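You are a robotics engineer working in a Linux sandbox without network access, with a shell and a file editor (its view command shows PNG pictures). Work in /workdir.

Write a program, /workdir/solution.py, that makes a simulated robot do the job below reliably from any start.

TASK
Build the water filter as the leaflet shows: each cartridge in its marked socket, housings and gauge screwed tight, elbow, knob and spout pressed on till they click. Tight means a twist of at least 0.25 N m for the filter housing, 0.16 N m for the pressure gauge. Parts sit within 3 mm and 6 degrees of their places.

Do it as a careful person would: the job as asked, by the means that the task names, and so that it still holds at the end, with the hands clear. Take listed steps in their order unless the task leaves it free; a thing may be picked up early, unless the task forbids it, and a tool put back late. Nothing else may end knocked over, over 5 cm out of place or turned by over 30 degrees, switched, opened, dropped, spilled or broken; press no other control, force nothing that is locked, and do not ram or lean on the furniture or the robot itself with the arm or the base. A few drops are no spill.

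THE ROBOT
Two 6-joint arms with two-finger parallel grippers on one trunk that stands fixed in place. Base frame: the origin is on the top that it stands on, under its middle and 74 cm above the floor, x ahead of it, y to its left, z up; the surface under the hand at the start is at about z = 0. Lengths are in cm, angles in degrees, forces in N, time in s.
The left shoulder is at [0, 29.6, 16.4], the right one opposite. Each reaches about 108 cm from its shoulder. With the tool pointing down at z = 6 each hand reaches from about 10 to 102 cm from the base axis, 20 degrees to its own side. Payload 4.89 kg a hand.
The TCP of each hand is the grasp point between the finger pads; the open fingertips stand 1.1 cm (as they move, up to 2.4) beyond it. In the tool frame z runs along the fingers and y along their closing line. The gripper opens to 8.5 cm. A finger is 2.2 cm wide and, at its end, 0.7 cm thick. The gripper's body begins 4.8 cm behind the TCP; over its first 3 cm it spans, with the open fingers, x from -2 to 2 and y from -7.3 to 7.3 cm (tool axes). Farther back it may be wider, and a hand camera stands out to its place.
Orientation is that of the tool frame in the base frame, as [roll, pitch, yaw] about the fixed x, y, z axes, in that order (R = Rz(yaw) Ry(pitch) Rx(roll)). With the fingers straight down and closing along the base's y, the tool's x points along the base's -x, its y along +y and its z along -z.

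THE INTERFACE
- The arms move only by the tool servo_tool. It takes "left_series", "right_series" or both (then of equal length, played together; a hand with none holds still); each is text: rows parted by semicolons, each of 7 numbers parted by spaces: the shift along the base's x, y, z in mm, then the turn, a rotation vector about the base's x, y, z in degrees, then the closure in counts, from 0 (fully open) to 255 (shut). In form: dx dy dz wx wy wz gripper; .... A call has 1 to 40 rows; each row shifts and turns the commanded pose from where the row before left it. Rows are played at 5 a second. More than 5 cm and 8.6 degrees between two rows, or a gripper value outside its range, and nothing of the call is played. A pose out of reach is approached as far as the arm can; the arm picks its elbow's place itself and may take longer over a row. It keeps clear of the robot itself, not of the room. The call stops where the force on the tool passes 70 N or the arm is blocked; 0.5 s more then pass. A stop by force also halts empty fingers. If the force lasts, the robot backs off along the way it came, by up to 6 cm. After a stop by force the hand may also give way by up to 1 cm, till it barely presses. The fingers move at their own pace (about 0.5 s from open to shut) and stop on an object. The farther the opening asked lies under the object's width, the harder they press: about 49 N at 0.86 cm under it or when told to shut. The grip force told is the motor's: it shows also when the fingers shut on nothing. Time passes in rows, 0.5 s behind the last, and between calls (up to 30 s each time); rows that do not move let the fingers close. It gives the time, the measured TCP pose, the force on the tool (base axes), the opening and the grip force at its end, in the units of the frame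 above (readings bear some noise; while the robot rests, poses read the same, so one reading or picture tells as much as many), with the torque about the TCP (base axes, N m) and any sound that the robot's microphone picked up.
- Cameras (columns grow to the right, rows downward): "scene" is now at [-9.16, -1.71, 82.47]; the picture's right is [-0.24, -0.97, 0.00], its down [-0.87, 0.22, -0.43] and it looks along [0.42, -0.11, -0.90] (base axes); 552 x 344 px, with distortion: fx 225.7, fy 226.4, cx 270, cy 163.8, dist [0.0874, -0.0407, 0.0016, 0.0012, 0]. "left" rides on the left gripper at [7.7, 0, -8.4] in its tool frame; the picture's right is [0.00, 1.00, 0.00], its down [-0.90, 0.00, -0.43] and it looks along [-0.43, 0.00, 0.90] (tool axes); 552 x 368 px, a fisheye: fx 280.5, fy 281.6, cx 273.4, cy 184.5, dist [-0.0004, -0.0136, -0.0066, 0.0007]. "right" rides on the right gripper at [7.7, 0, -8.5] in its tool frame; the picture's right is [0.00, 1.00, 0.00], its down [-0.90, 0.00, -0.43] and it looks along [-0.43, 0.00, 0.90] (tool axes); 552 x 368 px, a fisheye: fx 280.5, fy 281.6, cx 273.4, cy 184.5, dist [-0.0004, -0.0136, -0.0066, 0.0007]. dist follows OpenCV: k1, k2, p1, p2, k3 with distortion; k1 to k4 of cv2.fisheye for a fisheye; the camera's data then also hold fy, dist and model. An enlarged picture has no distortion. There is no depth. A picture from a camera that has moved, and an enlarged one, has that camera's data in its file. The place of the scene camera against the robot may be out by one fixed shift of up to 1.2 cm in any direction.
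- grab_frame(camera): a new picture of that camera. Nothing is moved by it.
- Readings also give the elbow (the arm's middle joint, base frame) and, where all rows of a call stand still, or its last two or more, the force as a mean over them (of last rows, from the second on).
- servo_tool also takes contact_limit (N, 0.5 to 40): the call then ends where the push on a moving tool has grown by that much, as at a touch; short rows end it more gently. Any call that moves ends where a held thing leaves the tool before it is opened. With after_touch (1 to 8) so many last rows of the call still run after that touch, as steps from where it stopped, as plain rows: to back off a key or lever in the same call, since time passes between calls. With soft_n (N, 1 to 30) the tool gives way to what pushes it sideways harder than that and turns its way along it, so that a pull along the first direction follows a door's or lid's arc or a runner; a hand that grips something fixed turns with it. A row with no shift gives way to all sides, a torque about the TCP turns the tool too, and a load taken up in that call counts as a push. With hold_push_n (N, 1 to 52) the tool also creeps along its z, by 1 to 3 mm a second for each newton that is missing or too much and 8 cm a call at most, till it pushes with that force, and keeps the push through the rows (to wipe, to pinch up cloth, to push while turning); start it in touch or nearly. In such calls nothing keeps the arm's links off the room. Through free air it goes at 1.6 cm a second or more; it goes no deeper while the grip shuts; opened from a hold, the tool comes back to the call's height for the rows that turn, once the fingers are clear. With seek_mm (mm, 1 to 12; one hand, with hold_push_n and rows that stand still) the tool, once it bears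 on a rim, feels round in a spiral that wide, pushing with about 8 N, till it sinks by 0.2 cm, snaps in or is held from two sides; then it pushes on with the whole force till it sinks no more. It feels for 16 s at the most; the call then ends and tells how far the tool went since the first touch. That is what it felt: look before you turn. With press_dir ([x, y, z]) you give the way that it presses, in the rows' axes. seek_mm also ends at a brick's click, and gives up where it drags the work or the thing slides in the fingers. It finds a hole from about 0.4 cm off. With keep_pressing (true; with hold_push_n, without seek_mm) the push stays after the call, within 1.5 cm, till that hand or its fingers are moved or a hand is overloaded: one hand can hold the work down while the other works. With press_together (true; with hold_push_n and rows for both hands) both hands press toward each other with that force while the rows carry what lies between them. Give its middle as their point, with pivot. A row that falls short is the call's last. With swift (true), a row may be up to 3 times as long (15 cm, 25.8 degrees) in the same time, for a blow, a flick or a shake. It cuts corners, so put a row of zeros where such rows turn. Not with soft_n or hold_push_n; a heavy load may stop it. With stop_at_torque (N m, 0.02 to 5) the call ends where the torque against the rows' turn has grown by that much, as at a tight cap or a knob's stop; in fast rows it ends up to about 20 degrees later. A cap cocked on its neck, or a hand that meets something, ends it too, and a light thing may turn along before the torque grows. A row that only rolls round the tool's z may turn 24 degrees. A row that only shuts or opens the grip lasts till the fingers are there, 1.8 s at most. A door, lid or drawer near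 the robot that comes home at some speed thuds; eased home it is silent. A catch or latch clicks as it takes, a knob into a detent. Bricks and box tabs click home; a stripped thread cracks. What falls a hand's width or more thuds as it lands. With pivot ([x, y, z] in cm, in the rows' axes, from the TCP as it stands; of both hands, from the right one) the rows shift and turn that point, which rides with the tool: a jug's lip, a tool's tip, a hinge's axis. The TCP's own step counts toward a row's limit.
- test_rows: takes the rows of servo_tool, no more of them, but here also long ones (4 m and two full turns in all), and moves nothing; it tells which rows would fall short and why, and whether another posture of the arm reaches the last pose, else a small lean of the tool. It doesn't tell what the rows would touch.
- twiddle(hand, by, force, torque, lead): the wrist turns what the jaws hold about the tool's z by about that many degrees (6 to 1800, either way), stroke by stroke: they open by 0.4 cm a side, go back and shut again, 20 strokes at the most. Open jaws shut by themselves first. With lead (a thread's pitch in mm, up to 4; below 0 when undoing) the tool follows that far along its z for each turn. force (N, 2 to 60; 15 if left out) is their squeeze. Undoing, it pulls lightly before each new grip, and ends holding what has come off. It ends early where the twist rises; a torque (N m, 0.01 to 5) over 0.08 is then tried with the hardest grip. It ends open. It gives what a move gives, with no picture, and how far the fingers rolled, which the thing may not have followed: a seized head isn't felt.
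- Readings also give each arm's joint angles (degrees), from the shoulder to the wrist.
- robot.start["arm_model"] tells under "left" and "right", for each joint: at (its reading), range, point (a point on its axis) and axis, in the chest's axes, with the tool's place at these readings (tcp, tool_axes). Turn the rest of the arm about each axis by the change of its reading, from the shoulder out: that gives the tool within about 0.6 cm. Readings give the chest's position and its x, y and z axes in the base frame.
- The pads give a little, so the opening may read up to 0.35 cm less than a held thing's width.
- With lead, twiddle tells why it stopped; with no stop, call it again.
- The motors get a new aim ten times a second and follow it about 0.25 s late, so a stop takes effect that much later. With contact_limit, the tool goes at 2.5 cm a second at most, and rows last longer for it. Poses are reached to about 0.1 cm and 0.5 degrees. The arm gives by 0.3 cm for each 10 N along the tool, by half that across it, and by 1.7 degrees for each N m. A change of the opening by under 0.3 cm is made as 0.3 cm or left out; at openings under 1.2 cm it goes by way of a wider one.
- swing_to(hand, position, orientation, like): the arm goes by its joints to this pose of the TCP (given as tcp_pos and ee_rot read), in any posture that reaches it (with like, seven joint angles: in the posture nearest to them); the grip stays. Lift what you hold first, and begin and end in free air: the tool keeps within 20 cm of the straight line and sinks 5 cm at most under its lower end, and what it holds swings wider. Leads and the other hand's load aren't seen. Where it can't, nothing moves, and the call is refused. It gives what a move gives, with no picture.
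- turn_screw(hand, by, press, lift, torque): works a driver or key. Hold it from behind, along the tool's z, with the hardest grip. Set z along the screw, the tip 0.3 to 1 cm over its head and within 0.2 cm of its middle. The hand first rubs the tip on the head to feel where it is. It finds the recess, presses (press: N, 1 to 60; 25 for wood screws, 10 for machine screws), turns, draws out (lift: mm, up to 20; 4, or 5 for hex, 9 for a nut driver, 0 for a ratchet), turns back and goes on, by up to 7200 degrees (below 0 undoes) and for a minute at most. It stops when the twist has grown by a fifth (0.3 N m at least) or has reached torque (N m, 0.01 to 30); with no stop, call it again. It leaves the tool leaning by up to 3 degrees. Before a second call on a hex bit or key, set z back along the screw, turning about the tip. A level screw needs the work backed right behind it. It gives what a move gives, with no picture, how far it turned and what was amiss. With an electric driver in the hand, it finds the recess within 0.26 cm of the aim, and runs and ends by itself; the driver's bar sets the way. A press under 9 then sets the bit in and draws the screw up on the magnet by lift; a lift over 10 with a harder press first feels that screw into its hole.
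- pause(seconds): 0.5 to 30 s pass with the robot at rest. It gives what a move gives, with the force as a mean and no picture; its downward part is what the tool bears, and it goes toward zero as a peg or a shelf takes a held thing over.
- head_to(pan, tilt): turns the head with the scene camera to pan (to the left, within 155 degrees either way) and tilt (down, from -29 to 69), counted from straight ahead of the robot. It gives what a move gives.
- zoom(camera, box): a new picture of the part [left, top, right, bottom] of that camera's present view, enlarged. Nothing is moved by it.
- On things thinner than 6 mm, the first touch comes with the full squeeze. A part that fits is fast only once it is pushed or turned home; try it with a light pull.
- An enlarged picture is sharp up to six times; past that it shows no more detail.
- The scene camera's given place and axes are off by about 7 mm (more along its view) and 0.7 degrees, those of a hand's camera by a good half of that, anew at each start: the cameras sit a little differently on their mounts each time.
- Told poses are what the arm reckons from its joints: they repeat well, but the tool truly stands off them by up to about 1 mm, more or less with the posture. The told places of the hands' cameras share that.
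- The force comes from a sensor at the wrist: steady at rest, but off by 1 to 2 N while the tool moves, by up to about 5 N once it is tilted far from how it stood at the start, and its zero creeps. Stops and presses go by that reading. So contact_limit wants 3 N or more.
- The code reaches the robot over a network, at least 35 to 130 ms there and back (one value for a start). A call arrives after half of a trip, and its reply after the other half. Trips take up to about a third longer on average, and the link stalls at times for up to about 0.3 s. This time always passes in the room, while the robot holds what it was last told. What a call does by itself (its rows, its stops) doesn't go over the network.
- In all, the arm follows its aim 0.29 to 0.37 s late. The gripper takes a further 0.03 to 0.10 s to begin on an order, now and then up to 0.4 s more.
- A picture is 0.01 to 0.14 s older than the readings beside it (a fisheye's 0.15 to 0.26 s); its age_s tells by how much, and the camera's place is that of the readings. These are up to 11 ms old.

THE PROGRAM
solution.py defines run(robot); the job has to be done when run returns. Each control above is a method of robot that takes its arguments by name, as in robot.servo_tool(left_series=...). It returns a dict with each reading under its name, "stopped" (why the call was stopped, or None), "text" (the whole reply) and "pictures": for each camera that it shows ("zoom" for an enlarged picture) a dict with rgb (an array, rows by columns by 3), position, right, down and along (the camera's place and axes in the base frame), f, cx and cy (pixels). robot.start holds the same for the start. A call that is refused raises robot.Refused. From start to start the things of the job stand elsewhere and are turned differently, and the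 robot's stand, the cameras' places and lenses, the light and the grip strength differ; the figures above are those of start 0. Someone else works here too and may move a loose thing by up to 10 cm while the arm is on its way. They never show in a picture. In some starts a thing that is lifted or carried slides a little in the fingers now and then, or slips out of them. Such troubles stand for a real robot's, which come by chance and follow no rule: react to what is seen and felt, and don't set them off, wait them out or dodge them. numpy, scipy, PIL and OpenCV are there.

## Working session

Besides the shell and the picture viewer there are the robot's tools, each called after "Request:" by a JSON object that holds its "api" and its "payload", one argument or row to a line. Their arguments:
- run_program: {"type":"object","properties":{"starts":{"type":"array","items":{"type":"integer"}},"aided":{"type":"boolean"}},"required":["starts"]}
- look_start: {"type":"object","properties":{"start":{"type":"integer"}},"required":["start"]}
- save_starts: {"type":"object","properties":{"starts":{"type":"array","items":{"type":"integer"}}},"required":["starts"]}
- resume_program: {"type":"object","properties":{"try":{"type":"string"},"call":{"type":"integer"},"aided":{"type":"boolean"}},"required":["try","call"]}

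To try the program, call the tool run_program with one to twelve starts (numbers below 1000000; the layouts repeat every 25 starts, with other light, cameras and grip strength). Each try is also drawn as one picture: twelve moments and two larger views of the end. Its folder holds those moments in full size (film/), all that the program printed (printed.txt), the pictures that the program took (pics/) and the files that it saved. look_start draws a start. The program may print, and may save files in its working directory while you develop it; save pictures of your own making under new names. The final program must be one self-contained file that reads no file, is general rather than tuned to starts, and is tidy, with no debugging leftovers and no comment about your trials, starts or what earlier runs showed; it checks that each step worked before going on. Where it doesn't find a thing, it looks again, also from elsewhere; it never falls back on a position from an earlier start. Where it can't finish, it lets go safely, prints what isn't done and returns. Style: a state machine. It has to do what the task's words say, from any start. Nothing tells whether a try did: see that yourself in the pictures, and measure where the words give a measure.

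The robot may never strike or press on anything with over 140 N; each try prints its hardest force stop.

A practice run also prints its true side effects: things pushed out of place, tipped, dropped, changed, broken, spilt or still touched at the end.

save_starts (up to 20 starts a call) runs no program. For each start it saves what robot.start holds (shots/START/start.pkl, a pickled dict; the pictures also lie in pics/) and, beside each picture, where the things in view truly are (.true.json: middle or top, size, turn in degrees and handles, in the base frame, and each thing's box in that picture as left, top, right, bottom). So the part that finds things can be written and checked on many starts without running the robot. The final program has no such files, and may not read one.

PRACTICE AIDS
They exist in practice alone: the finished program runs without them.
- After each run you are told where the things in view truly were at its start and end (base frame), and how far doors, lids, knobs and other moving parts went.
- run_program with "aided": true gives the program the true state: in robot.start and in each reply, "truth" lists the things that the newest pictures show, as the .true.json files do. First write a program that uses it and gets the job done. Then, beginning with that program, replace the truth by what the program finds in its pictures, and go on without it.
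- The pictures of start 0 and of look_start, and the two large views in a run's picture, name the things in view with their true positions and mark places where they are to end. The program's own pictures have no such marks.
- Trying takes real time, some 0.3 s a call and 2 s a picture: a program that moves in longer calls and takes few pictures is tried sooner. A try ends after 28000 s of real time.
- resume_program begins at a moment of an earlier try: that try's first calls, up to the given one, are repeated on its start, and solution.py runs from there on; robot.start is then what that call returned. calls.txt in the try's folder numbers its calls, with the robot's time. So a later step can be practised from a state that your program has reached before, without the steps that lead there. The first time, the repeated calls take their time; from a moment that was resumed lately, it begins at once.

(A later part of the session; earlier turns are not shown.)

```bash
cd /workdir; cat src/g_grips.py src/h_eyes.py
```

```text
# ----------------------------------------------------------------------------
# The steps of the leaflet, the ways to hold each part, and the choice among them
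# ----------------------------------------------------------------------------
class Step:
    """A part, its place on the base, the heights of its foot there and how it is made fast.

    From the rim on it may meet the base; below entered it is in its seat; at home it is all the way down."""

    def __init__(self, kind, spot, rim, entered, home, fastening, yaw=0.0, tight=None):
        self.kind, self.spot, self.rim, self.entered, self.home = kind, spot, rim, entered, home
        self.fastening, self.yaw, self.tight = fastening, yaw, tight

    def seat(self, base, height):
        return base.T @ twist([*self.spot, height, 0, 0, self.yaw])


STEPS = [
    *[Step("gasket", collar, 4.5, 4.7, 3.0, "strip down") for collar in COLLARS],
    *[Step(kind, collar, 4.5, 4.15, 3.0, "press") for kind, collar in zip(("sediment", "carbon", "mineral"), COLLARS)],
    *[Step("housing", collar, 4.5, 4.42, 3.47, "screw", tight=0.25) for collar in COLLARS],
    Step("strainer", PORT_IN, 4.5, 4.2, 3.0, "press"),
    Step("elbow", PORT_IN, 5.6, 5.5, 4.5, "click", yaw=180.0),
    Step("gauge", PORT_BAR, 4.65, 4.45, 3.6, "screw", tight=0.16),
    Step("knob", PORT_TAP, 5.0, 4.95, 3.8, "click"),
    Step("spout", PORT_OUT, 5.3, 5.2, 3.9, "click"),
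]

# For each way of coming at a part: its width there, the height of the hold on it, and how far the fingertips pass that.
HOLDS = {
    "gasket": {"top": (0.67, 0.25, 0.2)},
    **{kind: {"top": (3.6, 9.0, 1.5), "side": (3.5, 4.5, 1.2)} for kind in ("sediment", "carbon", "mineral")},
    "housing": {"top": (5.74, 9.2, 0.9), "side": (5.5, 4.5, 1.3), "foot": (5.9, 0.7, 1.3)},
    "strainer": {"top": (1.2, 2.2, 0.5), "side": (1.2, 0.0, 0.4)},
    "elbow": {"top": (2.0, 2.1, 0.6), "side": (2.0, -0.1, 0.7), "foot": (2.0, 0.5, 0.5)},
    "gauge": {"top": (3.8, 2.0, 0.7), "side": (3.8, 1.3, 1.2), "foot": (3.8, 1.6, 0.6)},
    "knob": {"top": (2.8, 2.0, 0.8), "side": (2.8, 1.4, 0.9), "foot": (2.8, 1.7, 0.5)},
    "spout": {"top": (0.86, 4.6, 0.85), "side": (1.8, 1.2, 0.6)},
}
WAYS = {"top": [(-EZ, EY)], "side": [(EY, EX), (-EY, EX)], "foot": [(EZ, EX)]}  # fingers' direction and closing line
GASKET_WALL = 2.6
HANDOVER_COST, ASIDE_COST = 40.0, 400.0


class Grip:
    """A way to hold a part: T is the tool's pose in the part's frame."""

    def __init__(self, T, width, way, lean):
        self.T, self.width, self.way, self.cost = T, width, way, lean * lean / 25
        self.opening = 1.6 if width < 0.7 else width + 1.6
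        self.squeeze = 0.35 if width < 0.7 else max(width - 1.0, 0.0)

    def points(self, gap):
        """The hand's balls in the part's frame, here and on its straight way in."""
        balls = hand_balls(round(gap, 1))
        spots = [apply(self.T, balls[:, :3] - back * EZ) for back in (0, 1, 2, 4)]
        return np.vstack(spots), np.tile(balls[:, 3], len(spots))


@functools.lru_cache(maxsize=None)
def grips(kind):
    """The ways to hold a kind of part in which the hand doesn't run into it, the plainest first."""
    found = []
    for way, (width, height, depth) in HOLDS[kind].items():
        point = [0, GASKET_WALL * (kind == "gasket"), height]
        for (fingers, closing), sign, lean in itertools.product(WAYS[way], (1, -1), (0, 12, -12, 22, -22, 32, -32, 45, -45)):
            z = rot(lean * closing) @ fingers
            grip = Grip(frame(point + z * (depth - fingertip(width)), z, sign * closing), width, way, lean)
            spots, radii = grip.points(grip.opening)
            if not lean if kind == "gasket" else (SHAPES[kind].distance(spots) > radii - 0.1).all():
                found.append(grip)
    return sorted(found, key=lambda grip: grip.cost)


def hands_fit(given, taken):
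    """Whether one hand can take a part by one grip while the other holds it by another, and the other can then leave."""
    for still, moving in ((given, taken), (taken, given)):
        spots, radii = moving.points(moving.opening)
        if (hand_shape(round(still.width, 1)).distance(apply(inv(still.T), spots)) < radii + 0.1).any():
            return False
    return angle_between(given.T[:3, 2], taken.T[:3, 2]) > 60


def spins(shape):
    """The turns about its axis that leave a part the same."""
    return np.array([twist([0, 0, 0, 0, 0, yaw]) for yaw in range(0, 360, 15 if shape.round else 360)])


class Planner:
    def __init__(self, rig):
        self.rig = rig

    def costs(self, hand, poses, away, gap, skip=()):
        """How awkward each pose of the hand is, with the straight way out of it; inf where it can't be."""
        rig, arm = self.rig, self.rig.arms[hand]
        Q = arm.solve(poses)
        cost = np.maximum(np.abs(Q[:, 5]) - 120, 0) / 3 + np.abs(Q[:, 4] - 90) / 10 + np.abs(Q[:, 2] - 100) / 6
        cost, away = np.nan_to_num(cost, nan=np.inf), np.broadcast_to(away, (len(poses), 3))
        for distance, least, ample in ((0.5, 0.25, 1.2), (0, 0, 0), (4, 0.3, 1.5), (10, 0.5, 2.5)):
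            live = np.flatnonzero(np.isfinite(cost))
            there = arm.solve(moved(poses[live], distance * away[live]))
            room = rig.room(hand, there, gap, None, skip, other=rig.parks(OTHER[hand])[-1])
            cost[live] += np.where(room > least, 30 * np.maximum(ample - room.clip(0), 0), np.inf)
        return cost

    def mount(self, hand, thing, T, gap, step, base):
        """The cost of mounting a part that the hand holds at T in the part's frame, and the best spin for it."""
        turns = spins(thing.shape)
        height = (step.rim if step.fastening == "strip down" else step.home) + 0.4
        cost = self.costs(hand, step.seat(base, height) @ turns @ T, EZ, gap, [thing])
        if step.fastening == "screw":
            cost = cost + np.minimum(np.roll(cost, 3), 200) / 2
        return cost.min(), turns[cost.argmin()]

    def pick(self, thing, step=None, base=None):
        """The hand, the grip and the part's pose to take it by, and whether that leads on to the step's seat."""
        @functools.lru_cache(maxsize=None)
        def mounting(hand, grip):
            return self.mount(hand, thing, grip.T, grip.opening, step, base)[0] if grip.way == "top" else np.inf

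        def onward(hand, grip):
            cost = min(mounting(hand, grip), ASIDE_COST)
            for taken in grips(thing.kind):
                if HANDOVER_COST + taken.cost < cost and taken.way == "top" and hands_fit(grip, taken):
                    cost = min(cost, HANDOVER_COST + taken.cost + mounting(OTHER[hand], taken))
            return cost

        best, choice = np.inf, None
        level = thing.shape.round and thing.T[2, 2] ** 2 < 0.5
        parts = (frame(thing.T[:3, 3], thing.T[:3, 2], EZ) if level else thing.T) @ spins(thing.shape)
        for grip, hand in itertools.product(grips(thing.kind), HANDS):
            poses = parts @ grip.T
            slant = np.degrees(np.arccos(np.clip(-poses[:, 2, 2], -1, 1)))
            cost = grip.cost + slant / 2 + 150 * np.abs(poses[:, 2, 1]) + self.rig.short_of(hand, thing.T) / 8
            live = np.flatnonzero((slant < 50) & (cost < best))
            if len(live):
                cost = cost[live] + self.costs(hand, poses[live], -poses[live, :3, 2], grip.opening, [thing])
                if cost.min() < best:
                    rest = onward(hand, grip) if step else ASIDE_COST
                    if cost.min() + rest < best:
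                        best, choice = cost.min() + rest, (hand, grip, parts[live[cost.argmin()]], rest < ASIDE_COST)
        return choice

    def open_spots(self, near, skip):
        """Spots in the middle of the table, how far the next thing is from each, and how far they are from a point."""
        spots = np.mgrid[16:53:4, -40:41:4, 1:2].reshape(3, -1).T.astype(float)
        free = np.min([thing.distance(spots) for thing in self.rig.standing(skip)], 0)
        return spots - EZ, free, np.linalg.norm((spots - near)[:, :2], axis=1)

    def meeting(self, giver, given, step, base):
        """The other hand's grip and the part's pose for a handover: low over open table, both hands leaning down."""
        rig, taker = self.rig, OTHER[giver]
        thing, in_hand = rig.load[giver]
        options = [(taken.cost + self.mount(taker, thing, taken.T, taken.opening, step, base)[0], k, taken)
                   for k, taken in enumerate(grips(thing.kind)) if taken.way == "top" and hands_fit(given, taken)]
        spots, free, far = self.open_spots(np.array([32.0, 0, 0]), [thing])
        spot_costs = far / 3 + 2 * np.maximum(12 - free, 0) + 2 * np.maximum(14 - base.distance(spots), 0)
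        for cost, _, taken in sorted(options):
            if cost == np.inf:
                break
            u, v = given.T[:3, 2], taken.T[:3, 2]
            local = frame(thing.shape.centre, unit(u + v) if norm(u + v) > 0.3 else given.T[:3, 1], u - v)
            toward = 90 if giver == "right" else -90
            ways = list(itertools.product((18, 23, 30), range(-60, 61, 20), (0, -20, 20)))
            turns = np.array([frame(z * EZ, -EZ, heading(toward + yaw)) @ twist([0, 0, 0, tip, 0, 0]) for z, yaw, tip in ways])
            parts = moved(turns @ inv(local), spots[:, None]).reshape(-1, 4, 4)
            mine, theirs = rig.arms[giver].solve(parts @ inv(in_hand)), rig.arms[taker].solve(parts @ taken.T)
            costs = (spot_costs[:, None] + np.abs(ways) @ [1.5, 0.1, 0.3]).ravel()
            for Q in (mine, theirs):
                costs += np.maximum(np.abs(Q[:, 5]) - 150, 0) + np.maximum(np.abs(Q[:, 4] - 90) - 50, 0)
            order = np.argsort(costs)[:np.isfinite(costs).sum()]
            for batch in np.array_split(order, len(order) // 100 + 1)[:40]:
                for back in (0, 7):
                    there = rig.arms[taker].solve(parts[batch] @ taken.T @ pose(-back * EZ))
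                    batch = batch[rig.arm_margin(taker, there, mine[batch]) > 0.5] if len(batch) else batch
                for hand, Q, other in ((giver, mine, rig.parks(taker)[-1]), (taker, theirs, rig.parks(giver)[-1])):
                    load = rig.load[hand]
                    batch = batch[rig.room(hand, Q[batch], load=load, floor=rig.floor, other=other) > TRAVEL_ROOM + 0.5]
                if len(batch):
                    return taken, parts[batch[0]]
        raise Setback(f"the hands can't meet to pass on the {thing.kind}")

    def resting_place(self, hand, gap):
        """A pose in which the held part rests on open table, out of the shoulders' way."""
        rig = self.rig
        thing, in_hand = rig.load[hand]
        spots, free, far = self.open_spots(np.array([34.0, 0, 0]), [thing])
        roots = np.min([np.linalg.norm((spots - arm.root * arm.mirror)[:, :2], axis=1) for arm in rig.arms.values()], 0)
        costs = far / 2 + 6 * np.maximum(thing.shape.reach + 5 - free, 0) + 1000 * ((roots < 26) | (free < thing.shape.reach))
        T = rested(thing.kind, turned(thing.T, rotvec(rot_between(rig.tool(hand)[:3, 2], -EZ))), [])
        T[:2, 3] -= apply(T, thing.shape.centre)[:2]
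        best = np.argsort(costs)[:30]
        parts = moved(np.array([turned(T, yaw * EZ, (0, 0, 0)) for yaw in range(0, 360, 45)]), spots[best, None])
        parts = parts.reshape(-1, 4, 4)
        costs = np.repeat(costs[best], 8) + self.costs(hand, moved(parts, 0.2 * EZ) @ inv(in_hand), EZ, gap, [thing])
        if costs.min() >= 1000:
            raise Setback(f"there is no place to put down the {thing.kind}")
        return parts[costs.argmin()]

    def upright(self, point, gap, hands, skip):
        """A hand and its costs for standing straight over a point at each of 24 yaws."""
        poses = np.array([pose(point, rot(yaw * EZ) @ FLIP) for yaw in range(0, 360, 15)])
        for hand in hands:
            costs = self.costs(hand, poses, EZ, gap, skip)
            if costs.min() < np.inf:
                return hand, poses, costs
        raise Setback("neither hand can stand over the part")


# ----------------------------------------------------------------------------
# Looking: where the cameras go, and what is learnt from their views
# ----------------------------------------------------------------------------
KIT = {"base": 1, "leaflet": 1, "board": 1, "rest": 1, "gasket": 3, "housing": 3, "mineral": 1, "carbon": 1,
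       "sediment": 1, "gauge": 1, "knob": 1, "elbow": 1, "spout": 1, "strainer": 1}  # the most striking first
TALL = ("housing", "mineral", "carbon", "sediment")
FURNITURE = ("base", "leaflet", "board", "rest")
TABLE = np.mgrid[-12:73:0.5, -82:82.5:0.5].reshape(2, -1).T
BACK = TABLE[(TABLE[:, 0] > 50) & (np.abs(TABLE[:, 1]) < 40)]
STATIONS = [(52, 62), (28, 62), (4, 62), (4, 38), (28, 38), (52, 38), (52, 13), (28, 13), (4, 13)]
LOOK_BACK = np.array([0.0, -5.0, 85.0, 80.0, 90.0, 0.0])  # joints at which a hand's camera sees its own arm's foot
UNSEEN_FLOOR = 27.0  # the hands stay this high till the leaflet is found
GLIMPSED, SEEN = 0.3, 0.5  # the least likeness of a thing from afar, and from close by


def around(point, radius):
    return TABLE[np.linalg.norm(TABLE - point[:2], axis=1) < radius]


def all_round(slant):
    return [sight_line(azimuth, slant) for azimuth in range(0, 360, 30)]


class Eyes:
    def __init__(self, rig):
        self.rig = rig
        self.cameras = {hand: HandCamera(rig, hand) for hand in HANDS}
        self.head = HeadCamera(rig, "scene")
        self.base = None
        self.mounted = []
        self.lost = []  # where things were last known that have gone from there

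    # --- taking views ---
    def station(self, point, distance, wanted, hands=HANDS, yaw=None, skip=(), others=None):
        """Takes a free hand to where it sees a point from about a wanted side. Gives its camera, or None."""
        rig, options = self.rig, []
        for hand in (hand for hand in hands if not rig.load[hand]):
            for share in (1, 0.8, 1.25, 0.65):
                found = self.cameras[hand].vantage(point, share * distance, wanted, yaw, skip, others)
                if found:
                    options.append((found[0] + 50 * abs(share - 1) + 12 * hands.index(hand), hand, found[1]))
                    if found[0] < 25:
                        break
            if options and min(option[0] for option in options) < 15:
                break
        for _, hand, joints in sorted(options, key=lambda option: option[0])[:2]:
            try:
                if others is None:
                    self.clear_sight(OTHER[hand], (rig.arms[hand].tool(joints) @ self.cameras[hand].place)[:3, 3], point)
                rig.travel(hand, joints, polite=others is not None)
                return self.cameras[hand]
            except NoWay:
                continue
        return None

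    def clear_sight(self, hand, eye, point):
        """Parks an arm that holds nothing, if it is in the line of sight."""
        rig = self.rig
        for k, joints in enumerate([] if rig.load[hand] else [rig.joints(hand), *rig.parks(hand)]):
            a, b, r = rig.arms[hand].links(joints)
            if (segment_gaps(eye, point, a, b) - r)[3:].min() > 6:
                if k:
                    rig.travel(hand, joints, polite=True)
                break

    def look(self, point, size, distance, wanted, hands=None, yaw=None, skip=()):
        """A list with one view of a point, or with none where no camera gets to see it."""
        hands = hands or (HANDS if point[1] > 0 else HANDS[::-1])
        camera = self.station(point, distance, wanted, hands, yaw, skip)
        return [camera.view(point, size)] if camera else []

    def expect(self, views, without=()):
        for view in views:
            view.expect([thing for thing in self.rig.things if thing not in without])

    # --- the first looks ---
    def check_shoulder(self, hand):
        """Finds the tall things within the sweep of an arm's shoulder, before that has turned at all."""
        rig, camera = self.rig, self.cameras[hand]
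        foot = rig.arms[hand].root * rig.arms[hand].mirror * [1, 1, 0]
        rig.travel(hand, LOOK_BACK + rig.joints(hand) * np.eye(6)[0], polite=True)
        self.head.face(foot)
        ahead = foot + 0.25 * (rig.tool(hand)[:3, 3] - foot) * [1, 1, 0]
        for view in (camera.view(ahead, 60), self.head.view(foot * [0.5, 0.8, 0], 56)):
            view.camera.learn_table([view])
            for kind in TALL:
                self.discover(kind, [view], around(foot, 26), 1, GLIMPSED)

    def overview(self, wanted=-EZ):
        """Views of all the table from high up, and of the leaflet behind it."""
        rig, views = self.rig, []
        for hand, side in (("left", 1), ("right", -1)):
            rig.travel(OTHER[hand], rig.parks(OTHER[hand])[1], polite=True)
            for x, y in STATIONS:
                views += self.look(np.array([x, side * y, 0.0]), 48, 50, wanted, (hand, OTHER[hand]))
            views += self.look(np.array([60, side * 10, 8.0]), 80, 55, sight_line(0, 40), (hand,), yaw=180)
        for camera in self.cameras.values():
            camera.learn_table([view for view in views if view.camera is camera])
        return views

    def discover(self, kind, views, spots, count, least, searching=False):
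        """Adds up to so many things of a kind that show in the views, and gives them with their likeness.

        In a search they may lie in any way, and each must bear a close look."""
        things, found = self.rig.things, []
        self.expect(views)
        for score, T in find(kind, views, spots, self.rig.standing(), count, searching):
            thing, skin = Thing(kind, T), apply(T, SHAPES[kind].skin)
            if score > least and len(found) < count and all((other.distance(skin) < -0.3).mean() < 0.1 for other in things):
                things.append(thing)
                if searching and kind not in FURNITURE and not self.examine(thing):
                    things.remove(thing)
                else:
                    found.append((score, thing))
        return found

    def calibrate(self, hand, base, overview):
        """Finds how a hand's camera sits on its mount, from views of the base. Gives the base's likeness in them."""
        camera = self.cameras[hand]
        away = -90 if hand == "left" else 90
        views = [view for view in overview if view.camera is camera]
        for azimuth, slant, distance, yaw in ((0, 0, 40, 0), (0, 0, 24, 180), (away, 36, 30, away + 180),
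                                              (away + 120, 36, 30, away + 300), (away - 120, 36, 30, away + 60)):
            views += self.look(base.centre, 30, distance, sight_line(azimuth, slant), (hand,), yaw, [base])
        self.expect(views, [base])
        views = [view for view in views if view.share(base) > 0.4]
        tracked = [(view, *track(base.shape, base.T, [view], [1.2, 1.2, 0.8, 1, 1, 2])) for view in views]
        tracked = [(view, T) for view, score, T in tracked if score > GLIMPSED]
        if len(tracked) < 3:
            return 0.0
        views, starts = map(list, zip(*tracked))
        base.T = fit(base.shape, base.T, views, [9, 9, 0.02, 0.05, 0.05, 9], 0.2, calibrate=True, starts=starts)
        return sharp_likeness(base.shape, base.T, views)

    # --- loose parts ---
    def follow(self, thing, views, spread=0.6):
        """Sets the pose of a thing at rest by the views, if they show it about where it was. Gives its likeness."""
        shape, others = thing.shape, self.rig.standing([thing])
        self.expect(views, [thing])
        turn = np.degrees(spread / shape.reach)
        score, T = track(shape, thing.T, views, [spread, spread, 0.3, 0.4 * turn, 0.4 * turn, turn])
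        flat = fit(shape, rested(thing.kind, T, others), views, [1, 1, 0.03, 0.5, 0.5, 9], 0.3)
        flat_score = sharp_likeness(shape, flat, views)
        if max(score, flat_score) > SEEN:
            thing.T = flat if flat_score > score - 0.08 else T
        return max(score, flat_score)

    def examine(self, thing, hands=None):
        """Close views of a thing from the side, if they bear out that it is there."""
        views = self.look(thing.centre, 2 * thing.shape.reach + 6, 24, all_round(36), hands, skip=[thing])
        return views if views and self.follow(thing, views) > SEEN else []

    # --- things that have gone ---
    def missing(self):
        kinds = [thing.kind for thing in self.rig.things]
        return {kind: count - kinds.count(kind) for kind, count in KIT.items() if kinds.count(kind) < count}

    def forget(self, thing):
        self.lost.append(thing.centre * [1, 1, 0])
        for things in (self.rig.things, self.mounted):
            if thing in things:
                things.remove(thing)

    def take_stock(self, views):
        """Forgets the loose things that should be in plain view but don't show."""
        for thing in self.rig.standing([self.base, *self.mounted]):
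            near = showing(views, thing.centre, 0.0)
            self.expect(near, [thing])
            plain = [view for view in near if view.share(thing) > 0.8 and thing.kind != "leaflet"]
            if plain and likeness(thing.shape, thing.T[None], plain, 0.4)[0] < 0.2:
                self.forget(thing)

    def sweeps(self):
        """Ever wider looks for what has gone: the views of each, and the spots to search in them."""
        for point in self.lost:
            yield self.look(point, 40, 40, -EZ), around(point, 20)
        for point in self.lost:
            views = [view for side in (0, 120, 240) for view in self.look(point, 46, 40, sight_line(side, 36))]
            yield views, around(point, 28)
        for wanted in (-EZ, all_round(36)):
            yield self.overview(wanted), TABLE

    # --- parts in a hand ---
    def weigh_up(self, hand, views, spread):
        """Sets how the held part sits in a hand by the views. Gives its likeness."""
        rig = self.rig
        thing, in_hand = rig.load[hand]
        self.expect(views, [thing])
        turn = min(np.degrees(spread / thing.shape.reach), 10)
        score, in_hand = track(thing.shape, in_hand, views, [spread, 0.15, spread, 2, turn, turn], hand)
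        if score > GLIMPSED:
            rig.load[hand], thing.T = (thing, in_hand), rig.tool(hand) @ in_hand
        return score

    # --- the base and what is on it ---
    def seating(self, part, views):
        """The likeness of a mounted part in the views, and by what shift and turn it is out of its place."""
        self.expect(views, [part])
        score, T = track(part.shape, part.T, views, [0.3, 0.3, 0.5, 3, 3, 5])
        return score, *difference(part.T, T)

    def move_base(self, T):
        change = T @ inv(self.base.T)
        for thing in self.mounted:
            thing.T = change @ thing.T
        self.base.T = T

    def anchor(self, views, spread):
        """Sets the base's pose by the views, then each view's place by the base. Gives the base's likeness."""
        base = self.base
        self.expect(views, [base])
        score, T = track(base.shape, base.T, views, [spread, spread, 0, 0, 0, 3 * spread])
        if score > GLIMPSED:
            self.move_base(T)
            for view in views:
                view.carrier = T @ inv(fit(base.shape, T, [view], [0.15, 0.15, 0.1, 0.3, 0.3, 0.3], 0.25)) @ view.carrier
        return score

    def refind_base(self):
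        """Looks for the base where it was and round there, from one side after another. Tells whether it shows."""
        base = self.base
        for wanted in (-EZ, sight_line(0, 36), sight_line(120, 36), sight_line(240, 36)):
            views = self.look(base.centre, 52, 44, wanted, skip=[base, *self.mounted])
            if views and self.anchor(views, 0.9) > SEEN:
                return True
            self.expect(views, [base, *self.mounted])
            for _, T in find("base", views, around(base.centre, 14), [], 1):
                former = base.T
                self.move_base(T)
                if angle_between(former[:3, 0], T[:3, 0]) < 60 and self.anchor(views, 0.9) > GLIMPSED + 0.1:
                    return True
                self.move_base(former)
        return False
```

```bash
cd /workdir; cat src/e_views.py src/f_match.py
```

```text
# ----------------------------------------------------------------------------
# Seeing: the hands' cameras and their enlarged pictures
# ----------------------------------------------------------------------------
def sight_line(azimuth, slant):
    """A direction that leans by so many degrees from straight down."""
    return heading(azimuth) * np.sin(np.radians(slant)) - EZ * np.cos(np.radians(slant))


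SIGHTS = np.array([-EZ] + [sight_line(azimuth, slant) for slant in (12, 24, 36, 48, 62) for azimuth in range(0, 360, 30)])


def camera_pose(picture):
    return frame(picture["position"], picture["along"], picture["down"])


class Camera:
    """A camera. Its error is the correction of its told place, in the frame of what carries it."""

    def __init__(self, rig, name):
        self.rig, self.name = rig, name
        self.lens = rig.robot.start["pictures"][name]
        self.place = inv(self.carrier()) @ camera_pose(self.lens)
        self.error = np.eye(4)
        self.table = np.zeros(4)  # how the table looks to it

    def carrier(self):
        return np.eye(4)

    def view(self, point, size):
        """An enlarged picture of a square of this size round a point."""
        x, y, z = local = apply(inv(self.carrier() @ self.error @ self.place), point)
        lens, off_axis = self.lens, np.arctan2(np.hypot(x, y), z)
        height, width = lens["rgb"].shape[:2]
        middle = np.array([lens["cx"], lens["cy"]]) + lens["f"] * off_axis * unit([x, y])
        half = min(max(lens["f"] * np.arctan(size / 2 / norm(local)), 40), height / 2 - 1)
        middle = np.clip(middle, half, [width - half, height - half])
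        box = [int(v) for v in (*(middle - half), *(middle - half + int(2 * half)))]
        return View(self.rig.note(self.rig.robot.zoom(camera=self.name, box=box))["pictures"]["zoom"], self)

    def learn_table(self, views):
        """Takes the look of the table from the views, of which it fills the most."""
        spots = np.mgrid[-4:60:2, -50:51:2, :1].reshape(3, -1).T
        looks = []
        for view in views:
            view.expect(self.rig.things)
            row, column, seen = view.shows(apply(inv(view.T), spots))
            looks.append(view.colours[row, column][seen])
        if sum(map(len, looks)) > 20:
            self.table = np.median(np.vstack(looks), 0)


class HeadCamera(Camera):
    def face(self, point):
        x, y, z = point - self.place[:3, 3]
        self.rig.note(self.rig.robot.head_to(pan=yaw_of([x, y]), tilt=min(yaw_of([np.hypot(x, y), -z]), 68.0)))
        self.place = camera_pose(self.rig.note(self.rig.robot.grab_frame(camera=self.name))["pictures"][self.name])


class HandCamera(Camera):
    def __init__(self, rig, hand):
        super().__init__(rig, hand)
        raised = twist([0, 0, 0, -11, 0, 0]) @ inv(self.place)  # the fingers fill the picture's lower part
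        self.aims = np.array([[frame((0, 0, 0), sight, heading(yaw)) @ raised for yaw in range(0, 360, 30)] for sight in SIGHTS])

    def carrier(self):
        return self.rig.tool(self.name)

    def vantage(self, point, distance, wanted, yaw=None, skip=(), others=None):
        """The cost and the joints of the best posture that shows a point from about a wanted side, or None.

        It keeps clear of the other arm at all the joints given as others."""
        rig, hand = self.rig, self.name
        others = [rig.aside(hand)] if others is None else others
        eyes = point - distance * SIGHTS
        Q = rig.arms[hand].solve(moved(self.aims, eyes[:, None]))
        cost = np.degrees(np.arccos(np.clip(SIGHTS @ unit(np.atleast_2d(wanted)).T, -1, 1))).min(1)
        line = point - np.linspace(3, distance, 30)[:, None] * SIGHTS[:, None]
        cost += 60 * (rig.room_for(line, 0.0, skip, floor=-9) < 0.8)
        a, b, r = rig.arms[OTHER[hand]].links(others[0])
        for ends, radii in (((a[:13], b[:13]), r[:13]), (POLE[:2], POLE[2])):
            cost += 60 * (segment_gaps(eyes[:, None], line[:, :1], *ends) - radii < 1).any(1)
        cost = cost[:, None] + np.abs(Q - rig.joints(hand)).sum(-1) / 40
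        if yaw is not None:
            cost += np.abs(wrap(np.arange(0, 360, 30) - yaw)) / 4
        order = np.argsort(cost, axis=None)[:np.isfinite(cost).sum()]
        for first in range(0, len(order), 24):
            batch = np.unravel_index(order[first:first + 24], cost.shape)
            a, b, r = rig.arms[hand].links(Q[batch])
            ends = eyes[batch[0], None] + 6 * SIGHTS[batch[0], None], line[batch[0], :1]
            good = (segment_gaps(*ends, a[:, :8], b[:, :8]) - r[:8] > 1.5).all(1)
            for other in others:
                good &= rig.room(hand, Q[batch], floor=rig.floor, other=other) > TRAVEL_ROOM + 0.5
            if good.any():
                return cost[batch][good.argmax()], Q[batch][good.argmax()]
        return None


class View:
    """A picture without distortion, and how the robot stood when it was taken."""

    def __init__(self, picture, camera):
        rig = camera.rig
        self.camera, self.rgb = camera, picture["rgb"]
        self.f, self.middle = picture["f"], np.array([picture["cx"], picture["cy"]])
        self.tools = {hand: rig.tool(hand) for hand in HANDS}
        self.gaps = {hand: rig.gap(hand) for hand in HANDS}
        self.links = {hand: rig.arms[hand].links(rig.joints(hand)) for hand in HANDS}
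        self.carrier = camera.carrier()
        self.told = inv(self.carrier) @ camera_pose(picture)

    @property
    def T(self):
        return self.carrier @ self.camera.error @ self.told

    def logs(self):
        return cv2.GaussianBlur(np.log(self.rgb.astype(np.float32) + 20), (0, 0), 1.0)

    def colours(self):
        """The look of each pixel, as in MATERIALS but not yet set against the table."""
        red, green, blue = cv2.GaussianBlur(self.logs, (0, 0), 1.2).transpose(2, 0, 1)
        busy = cv2.blur((self.edge_distance.min(0) == 0).astype(np.float32), (11, 11))
        return np.dstack([(red + green + blue) / 3, red - green, blue - green, busy])

    def edge_distance(self):
        """For eight directions, how many pixels away the nearest edge of that direction is."""
        dx, dy = (cv2.Sobel(self.logs, -1, *order) / 8 for order in ((1, 0), (0, 1)))
        strength = np.hypot(dx, dy)
        level = 4000 * np.clip(2.2 * np.median(strength.max(2)), 0.012, 0.02)
        edges = cv2.Canny(*[(4000 * d).astype(np.int16) for d in (dx, dy)], level, 1.6 * level, L2gradient=True) > 0
        dx, dy = (np.take_along_axis(d, strength.argmax(2)[..., None], 2)[..., 0] for d in (dx, dy))
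        direction = np.arctan2(dx, -dy) * 8 / np.pi
        free = [~(edges & (np.abs((direction - k + 4) % 8 - 4) < 1.1)) for k in range(8)]
        return np.array([cv2.distanceTransform(f.astype(np.uint8), cv2.DIST_L2, 3).clip(0, 255) for f in free], np.uint8)

    def pixels(self, local):
        """Where points in the camera's frame show."""
        return local[..., :2] / np.maximum(local[..., 2:], 0.5) * self.f + self.middle

    def rays(self, pixels):
        return unit(np.column_stack([(pixels - self.middle) / self.f, np.ones(len(pixels))])) @ self.T[:3, :3].T

    def expect(self, things):
        """Works out how far the camera sees in each direction before it meets the robot or one of these things."""
        eye, self.range = self.T[:3, 3], np.full((self.rgb.shape[0] // 4, self.rgb.shape[1] // 4), 999.0)
        rays = self.rays(np.mgrid[:self.range.shape[1], :self.range.shape[0]].T.reshape(-1, 2) * 4 + 1.5)
        depth = self.range.reshape(-1)
        solids = [(thing.shape, thing.T) for thing in things]
        capsules = list(zip(*POLE))
        for hand in HANDS:
            solids.append((hand_shape(round(self.gaps[hand], 1)), self.tools[hand]))
            capsules += list(zip(*self.links[hand]))[:7 if hand == self.camera.name else 11]
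        for a, b, radius in capsules:
            for centre in np.linspace(a, b, int(2 * norm(b - a) / radius) + 2) - eye:
                ahead = rays @ centre
                covered = (ahead > 0) & (centre @ centre - ahead ** 2 < (1.2 * radius + 0.4) ** 2)
                depth[covered] = np.minimum(depth[covered], norm(centre) - radius)
        for shape, T in solids:
            centre = apply(T, shape.centre) - eye
            near = np.flatnonzero(centre @ centre - np.maximum(rays @ centre, 0) ** 2 < shape.reach ** 2)
            if len(near):
                depth[near] = np.minimum(depth[near], shape.cast(apply(inv(T), eye), rays[near] @ T[:3, :3])[0])
        self.range = np.pad(ndimage.minimum_filter(self.range, 3)[1:-1, 1:-1], 1)

    def shows(self, local):
        """The pixels (row, column) of points in the camera's frame, and whether they are in plain view."""
        u = self.pixels(local) + 0.5
        row, column = (u[..., k].clip(0, 4 * self.range.shape[1 - k] - 1).astype(int) for k in (1, 0))
        far = np.sqrt((local * local).sum(-1))
        return row, column, (far < self.range[row >> 2, column >> 2] + 0.9) & (local[..., 2] > 2)

    def share(self, thing):
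        """How much of a thing is in plain view."""
        return self.shows(apply(inv(self.T) @ thing.T, thing.shape.skin))[2].mean()


# ----------------------------------------------------------------------------
# Finding: shapes are matched to the edges and colours of views, then fitted to the edges
# ----------------------------------------------------------------------------
# Poses are in the base frame or, where a holder is named, in that hand's tool frame.
def to_camera(view, holder):
    return inv(view.T) @ view.tools[holder] if holder else inv(view.T)


def mean_of(values, counted):
    return (values * counted).sum(1) / (counted.sum(1) + 1e-6)


def likeness(shape, poses, views, tolerance, holder=None, whole=False, stride=1):
    """How well the shape, at each of the poses, explains the views: 0 to 1. With whole, glimpses count for little."""
    total, weight = np.zeros((2, len(poses)))
    for view in views:
        C = to_camera(view, holder)
        centres = apply(C, poses[:, :3, :3] @ shape.centre + poses[:, :3, 3])
        size = np.array(view.rgb.shape[1::-1]) / 2
        reach = 0.5 * shape.reach * view.f / np.maximum(centres[:, 2:], 1)
        inside = np.flatnonzero((np.abs(view.pixels(centres) - size) < size + reach).all(1) & (centres[:, 2] > 4))
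        local = (C @ poses[inside]).astype(np.float32)
        directions = (-(centres[inside, None].astype(np.float32) @ local[:, :3, :3])[:, 0] @ DIRECTIONS.T).argmax(1)
        for direction in np.unique(directions):
            chosen = directions == direction
            R, shift = local[chosen, :3, :3].transpose(0, 2, 1), local[chosen, None, :3, 3]
            points, tangents, spots, materials = (part[::stride] for part in shape.probes(direction))
            points, tangents = points @ R + shift, tangents @ R
            row, column, seen = view.shows(points)
            along = tangents[..., :2] * points[..., 2:] - points[..., :2] * tangents[..., 2:]
            bins = np.rint(np.arctan2(along[..., 1], along[..., 0]) * 8 / np.pi).astype(int) % 8
            off = view.edge_distance[bins, row, column] / (1.5 + tolerance * view.f / np.maximum(points[..., 2], 1))
            edges, share = mean_of(np.maximum(1 - off * off, 0), seen), seen.mean(1) ** (3 if whole else 1)
            row, column, seen = view.shows(spots @ R + shift)
            odd = (view.colours[row, column] - view.camera.table - LOOKS[materials]) / SPREADS[materials]
            colours = mean_of(1 / (1 + ((odd * odd).sum(-1) / 8) ** 2), seen)
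            total[inside[chosen]] += share * edges * colours
            weight[inside[chosen]] += share
    return total / (weight + min(0.2, 2 / shape.reach))


def jiggled(shape, poses, spread, count, random):
    """Each pose, and copies of it that are shifted and turned about the shape's centre at random."""
    six = random.normal(size=(len(poses), count, 6)) * spread
    six[:, 0] = 0
    R = Rotation.from_rotvec(six[..., 3:].reshape(-1, 3), degrees=True).as_matrix().reshape(-1, count, 3, 3)
    new = np.repeat(poses[:, None], count, 1)
    centres = new[..., :3, :3] @ shape.centre + new[..., :3, 3] + six[..., :3]
    new[..., :3, :3] = R @ new[..., :3, :3]
    new[..., :3, 3] = centres - new[..., :3, :3] @ shape.centre
    return new


def distinct(shape, poses, scores, apart, count):
    """The best poses that lie so far apart or face another way."""
    order = np.argsort(-scores)[:60 * count]
    marks = np.hstack([poses[order, :3, :3] @ shape.centre + poses[order, :3, 3],
                       poses[order, :3, 2] * apart, poses[order, :3, 0] * apart * (not shape.round)])
    kept, left = [], np.ones(len(order), bool)
    while left.any() and len(kept) < count:
        kept.append(order[left.argmax()])
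        left &= np.linalg.norm(marks - marks[left.argmax()], axis=1) > apart
    return poses[kept]


def search(shape, poses, views, tolerance, spread, count, holder=None, whole=False):
    """Homes in from guesses that are good to a tolerance. Gives the best poses that differ."""
    random = np.random.default_rng(0)
    if len(poses) > 2000:
        poses = poses[np.argsort(-likeness(shape, poses, views, tolerance, holder, whole, 4))[:2000 + len(poses) // 50]]
    poses = distinct(shape, poses, likeness(shape, poses, views, tolerance, holder, whole), 1.5 * tolerance, 8 * count)
    for level, keep in ((0.7, 6), (0.5, 4), (0.35, 3), (0.25, 2), (0.15, 1.5), (0.1, 1)):
        tries = jiggled(shape, poses, level * np.asarray(spread), 50, random)
        scores = likeness(shape, tries.reshape(-1, 4, 4), views, level * tolerance, holder, whole).reshape(len(poses), -1)
        poses = distinct(shape, tries[np.arange(len(poses)), scores.argmax(1)], scores.max(1), tolerance, int(keep * count))
    return poses


def edge_points(shape, T, view, radius, holder):
    """Outline points of the shape, and for each the plane through the eye in which the picture has its edge."""
    C = to_camera(view, holder) @ T
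    points, tangents, weights = shape.edges(inv(C)[:3, 3], 160 + 24 * shape.reach)
    seen = view.shows(apply(C, points))[2]
    points, tangents, weights, whole = points[seen], tangents[seen], weights[seen], weights.sum()
    if len(points) < 8:
        return points[:0], points[:0], weights[:0]
    u = view.pixels(apply(C, points))
    along = unit(view.pixels(apply(C, points + 0.01 * tangents)) - u)
    normal = along[:, ::-1] * [1, -1]
    reach = 2 + radius * view.f / apply(C, shape.centre)[2]
    steps = np.arange(-int(reach) - 1.5, int(reach) + 1.6, 0.5)
    profile = 0
    for aside in (-2, 0, 2):
        grid = (u[:, None] + steps[:, None] * normal[:, None] + aside * along[:, None]).astype(np.float32)
        profile += cv2.remap(view.logs, grid, None, cv2.INTER_LINEAR, borderMode=cv2.BORDER_REPLICATE) / 3
    slope = np.linalg.norm(profile[:, 2:] - profile[:, :-2], axis=2)
    before, peak, after, steps = slope[:, :-2], slope[:, 1:-1], slope[:, 2:], steps[2:-2]
    merit = np.sqrt(peak.clip(0, 0.15)) * np.exp(-(steps / reach) ** 2) * ((peak >= before) & (peak > after) & (peak > 0.015))
    best = np.arange(len(u)), merit.argmax(1)
    offset = steps[best[1]] + 0.25 * ((before - after) / np.minimum(before - 2 * peak + after, -1e-6))[best].clip(-1, 1)
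    found = u + offset[:, None] * normal
    planes = unit(np.column_stack([normal * view.f, ((view.middle - found) * normal).sum(1)]))
    return points, planes, weights / whole * (merit[best] > 0) * (peak[best] / 0.06).clip(0, 1)


def fit(shape, T, views, slack, radius=0.3, holder=None, calibrate=False, starts=None):
    """Fits the pose to the edges in the views. The slack tells how far (cm, degrees) it may be off in each way.

    With calibrate, the error of the views' camera is fitted too; starts are each view's own first poses."""
    first, camera = T, views[0].camera
    slack = np.concatenate([slack, [0.5] * 6 if calibrate else [1e-6] * 6])
    while radius > 0.04:
        found = [edge_points(shape, own, view, radius, holder) for view, own in zip(views, starts or [T] * len(views))]
        for scale in (9.0, 9.0, 3.0, 1.0, 1.0) if starts else (2.0, 1.0, 1.0):
            centre = apply(T, shape.centre)
            away = np.concatenate([centre - apply(first, shape.centre), difference(first, T)[1],
                                   *difference(np.eye(4), camera.error if calibrate else np.eye(4))])
            stiffness, pull = np.diag(slack ** -2.0), -away / slack ** 2
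            for view, (points, planes, weights) in zip(views, found):
                C, world = to_camera(view, holder), apply(T, points)
                local = apply(C, world)
                miss, push = (local * planes).sum(1), planes @ C[:3, :3]
                mount = camera.error @ view.told
                back, lever = -planes @ mount[:3, :3].T, apply(mount, local) - camera.error[:3, 3]
                J = np.hstack([push, np.radians(np.cross(world - centre, push)), back, np.radians(np.cross(lever, back))])
                noise = 0.02 + 0.3 * local[:, 2] / view.f
                weights = 20 * weights / noise ** 2 / (1 + (miss / (scale * (noise + radius / 4))) ** 2)
                stiffness, pull = stiffness + J.T @ (J * weights[:, None]), pull - J.T @ (weights * miss)
            step = np.linalg.solve(stiffness, pull)
            T = shifted(turned(T, step[3:6], centre), step[:3])
            if calibrate:
                camera.error = shifted(turned(camera.error, step[9:]), step[6:9])
        radius, starts = radius * 0.62, None
    return pose(T[:3, 3], rot_between(first[:3, 2], T[:3, 2]) @ first[:3, :3]) if shape.round else T


def support(things, spots):
    """The height of what lies under spots [n, 2]: the table, or the flat of one of the things."""
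    height = np.zeros(len(spots))
    for thing in things:
        local = apply(inv(thing.T), np.column_stack([spots, 0 * height]))
        if thing.kind in FLATS:
            inside = (np.abs(local[:, :2]) < thing.shape.boxes[0][1][:2]).all(1)
            height[inside] = FLATS[thing.kind]
    return height


def rested(kind, T, things):
    """The nearest pose in which a thing rests squarely on what is under it."""
    shape, R = SHAPES[kind], T[:3, :3]
    ups = [rest[2] for rest in RESTS[kind]] + [unit(R[2] * [1, 1, 0])] * (shape.round and len(RESTS[kind]) > 1)
    up = max(ups, key=lambda up: R[2] @ up)
    centre = apply(T, shape.centre)
    T = turned(T, rotvec(rot_between(R @ up, EZ)), centre)
    return shifted(T, (support(things, centre[None, :2])[0] - apply(T, shape.skin)[:, 2].min()) * EZ)


def find(kind, views, spots, things, count=1, tumbled=False):
    """The likeliest poses of a thing that rests at one of the spots, with their likeness, best first."""
    shape = SHAPES[kind]
    tolerance = min(0.45 + 0.09 * shape.reach, 1.8)
    grid = tolerance * 1.1
    spots = np.unique(np.round(spots / grid), axis=0) * grid
    places = np.column_stack([spots, support(things, spots)])
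    for thing in things:
        places = places[thing.distance(places + 0.2 * EZ) > 0]
    if not len(places) or not views:
        return []
    poses = []
    for R in RESTS[kind][:None if tumbled else USUAL_RESTS.get(kind, 1)]:
        steps = 1 if shape.round and abs(R[2, 2]) > 0.99 else int(4 * shape.reach / tolerance) + 4
        for yaw in FACING.get(kind, np.arange(steps) * 360 / steps):
            T = pose((0, 0, 0), rot([0, 0, yaw]) @ R)
            T[:3, 3] = -np.append(apply(T, shape.centre)[:2], apply(T, shape.skin)[:, 2].min())
            poses.append(np.repeat(T[None], len(places), 0))
            poses[-1][:, :3, 3] += places
    turn = np.degrees(tolerance / shape.reach)
    loose = 0.0 if kind in FLATS or kind in FACING else 3.0 if tumbled else 1.0
    spread = [tolerance, tolerance, 0.5 * loose ** 0.5, 0.25 * turn * loose, 0.25 * turn * loose, turn]
    poses = search(shape, np.vstack(poses), views, tolerance, spread, count + 3, whole=True)
    slack = [1, 1, 0.02 + 0.3 * loose, 0.1 + 3 * loose, 0.1 + 3 * loose, 5]
    poses = np.array([fit(shape, T, showing(views, apply(T, shape.centre), shape.reach), slack, 0.15) for T in poses])
    scores = likeness(shape, poses, views, 0.06 + 0.01 * shape.reach, whole=True)
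    return [(scores[k], poses[k]) for k in np.argsort(-scores)]


def showing(views, point, reach):
    """The views whose pictures take in some of what lies within reach of a point."""
    def margin(view):
        local = apply(inv(view.T), point)
        size = np.array(view.rgb.shape[1::-1]) / 2
        return (size - np.abs(view.pixels(local) - size)).min() * max(local[2], 0.5) / view.f

    return [view for view in views if margin(view) > -reach / 2] or views[:1]


def sharp_likeness(shape, T, views, holder=None):
    return likeness(shape, T[None], views, 0.06 + 0.01 * shape.reach, holder)[0]


def track(shape, T, views, spread, holder=None, slack=None):
    """The likeness and the pose of a thing that is expected at T, give or take a spread (cm, degrees)."""
    spread = np.asarray(spread, float)
    guesses = jiggled(shape, T[None], spread, 400, np.random.default_rng(0))[0]
    starts = [T, *search(shape, guesses, views, max(0.6 * spread[:3].max(), 0.25), 0.6 * spread, 2, holder)]
    fits = [fit(shape, T, views, spread + 0.01 if slack is None else slack, 0.15, holder, starts=[start] * len(views))
            for start in starts]
    scores = [sharp_likeness(shape, fitted, views, holder) for fitted in fits]
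    return max(scores), fits[int(np.argmax(scores))]
```

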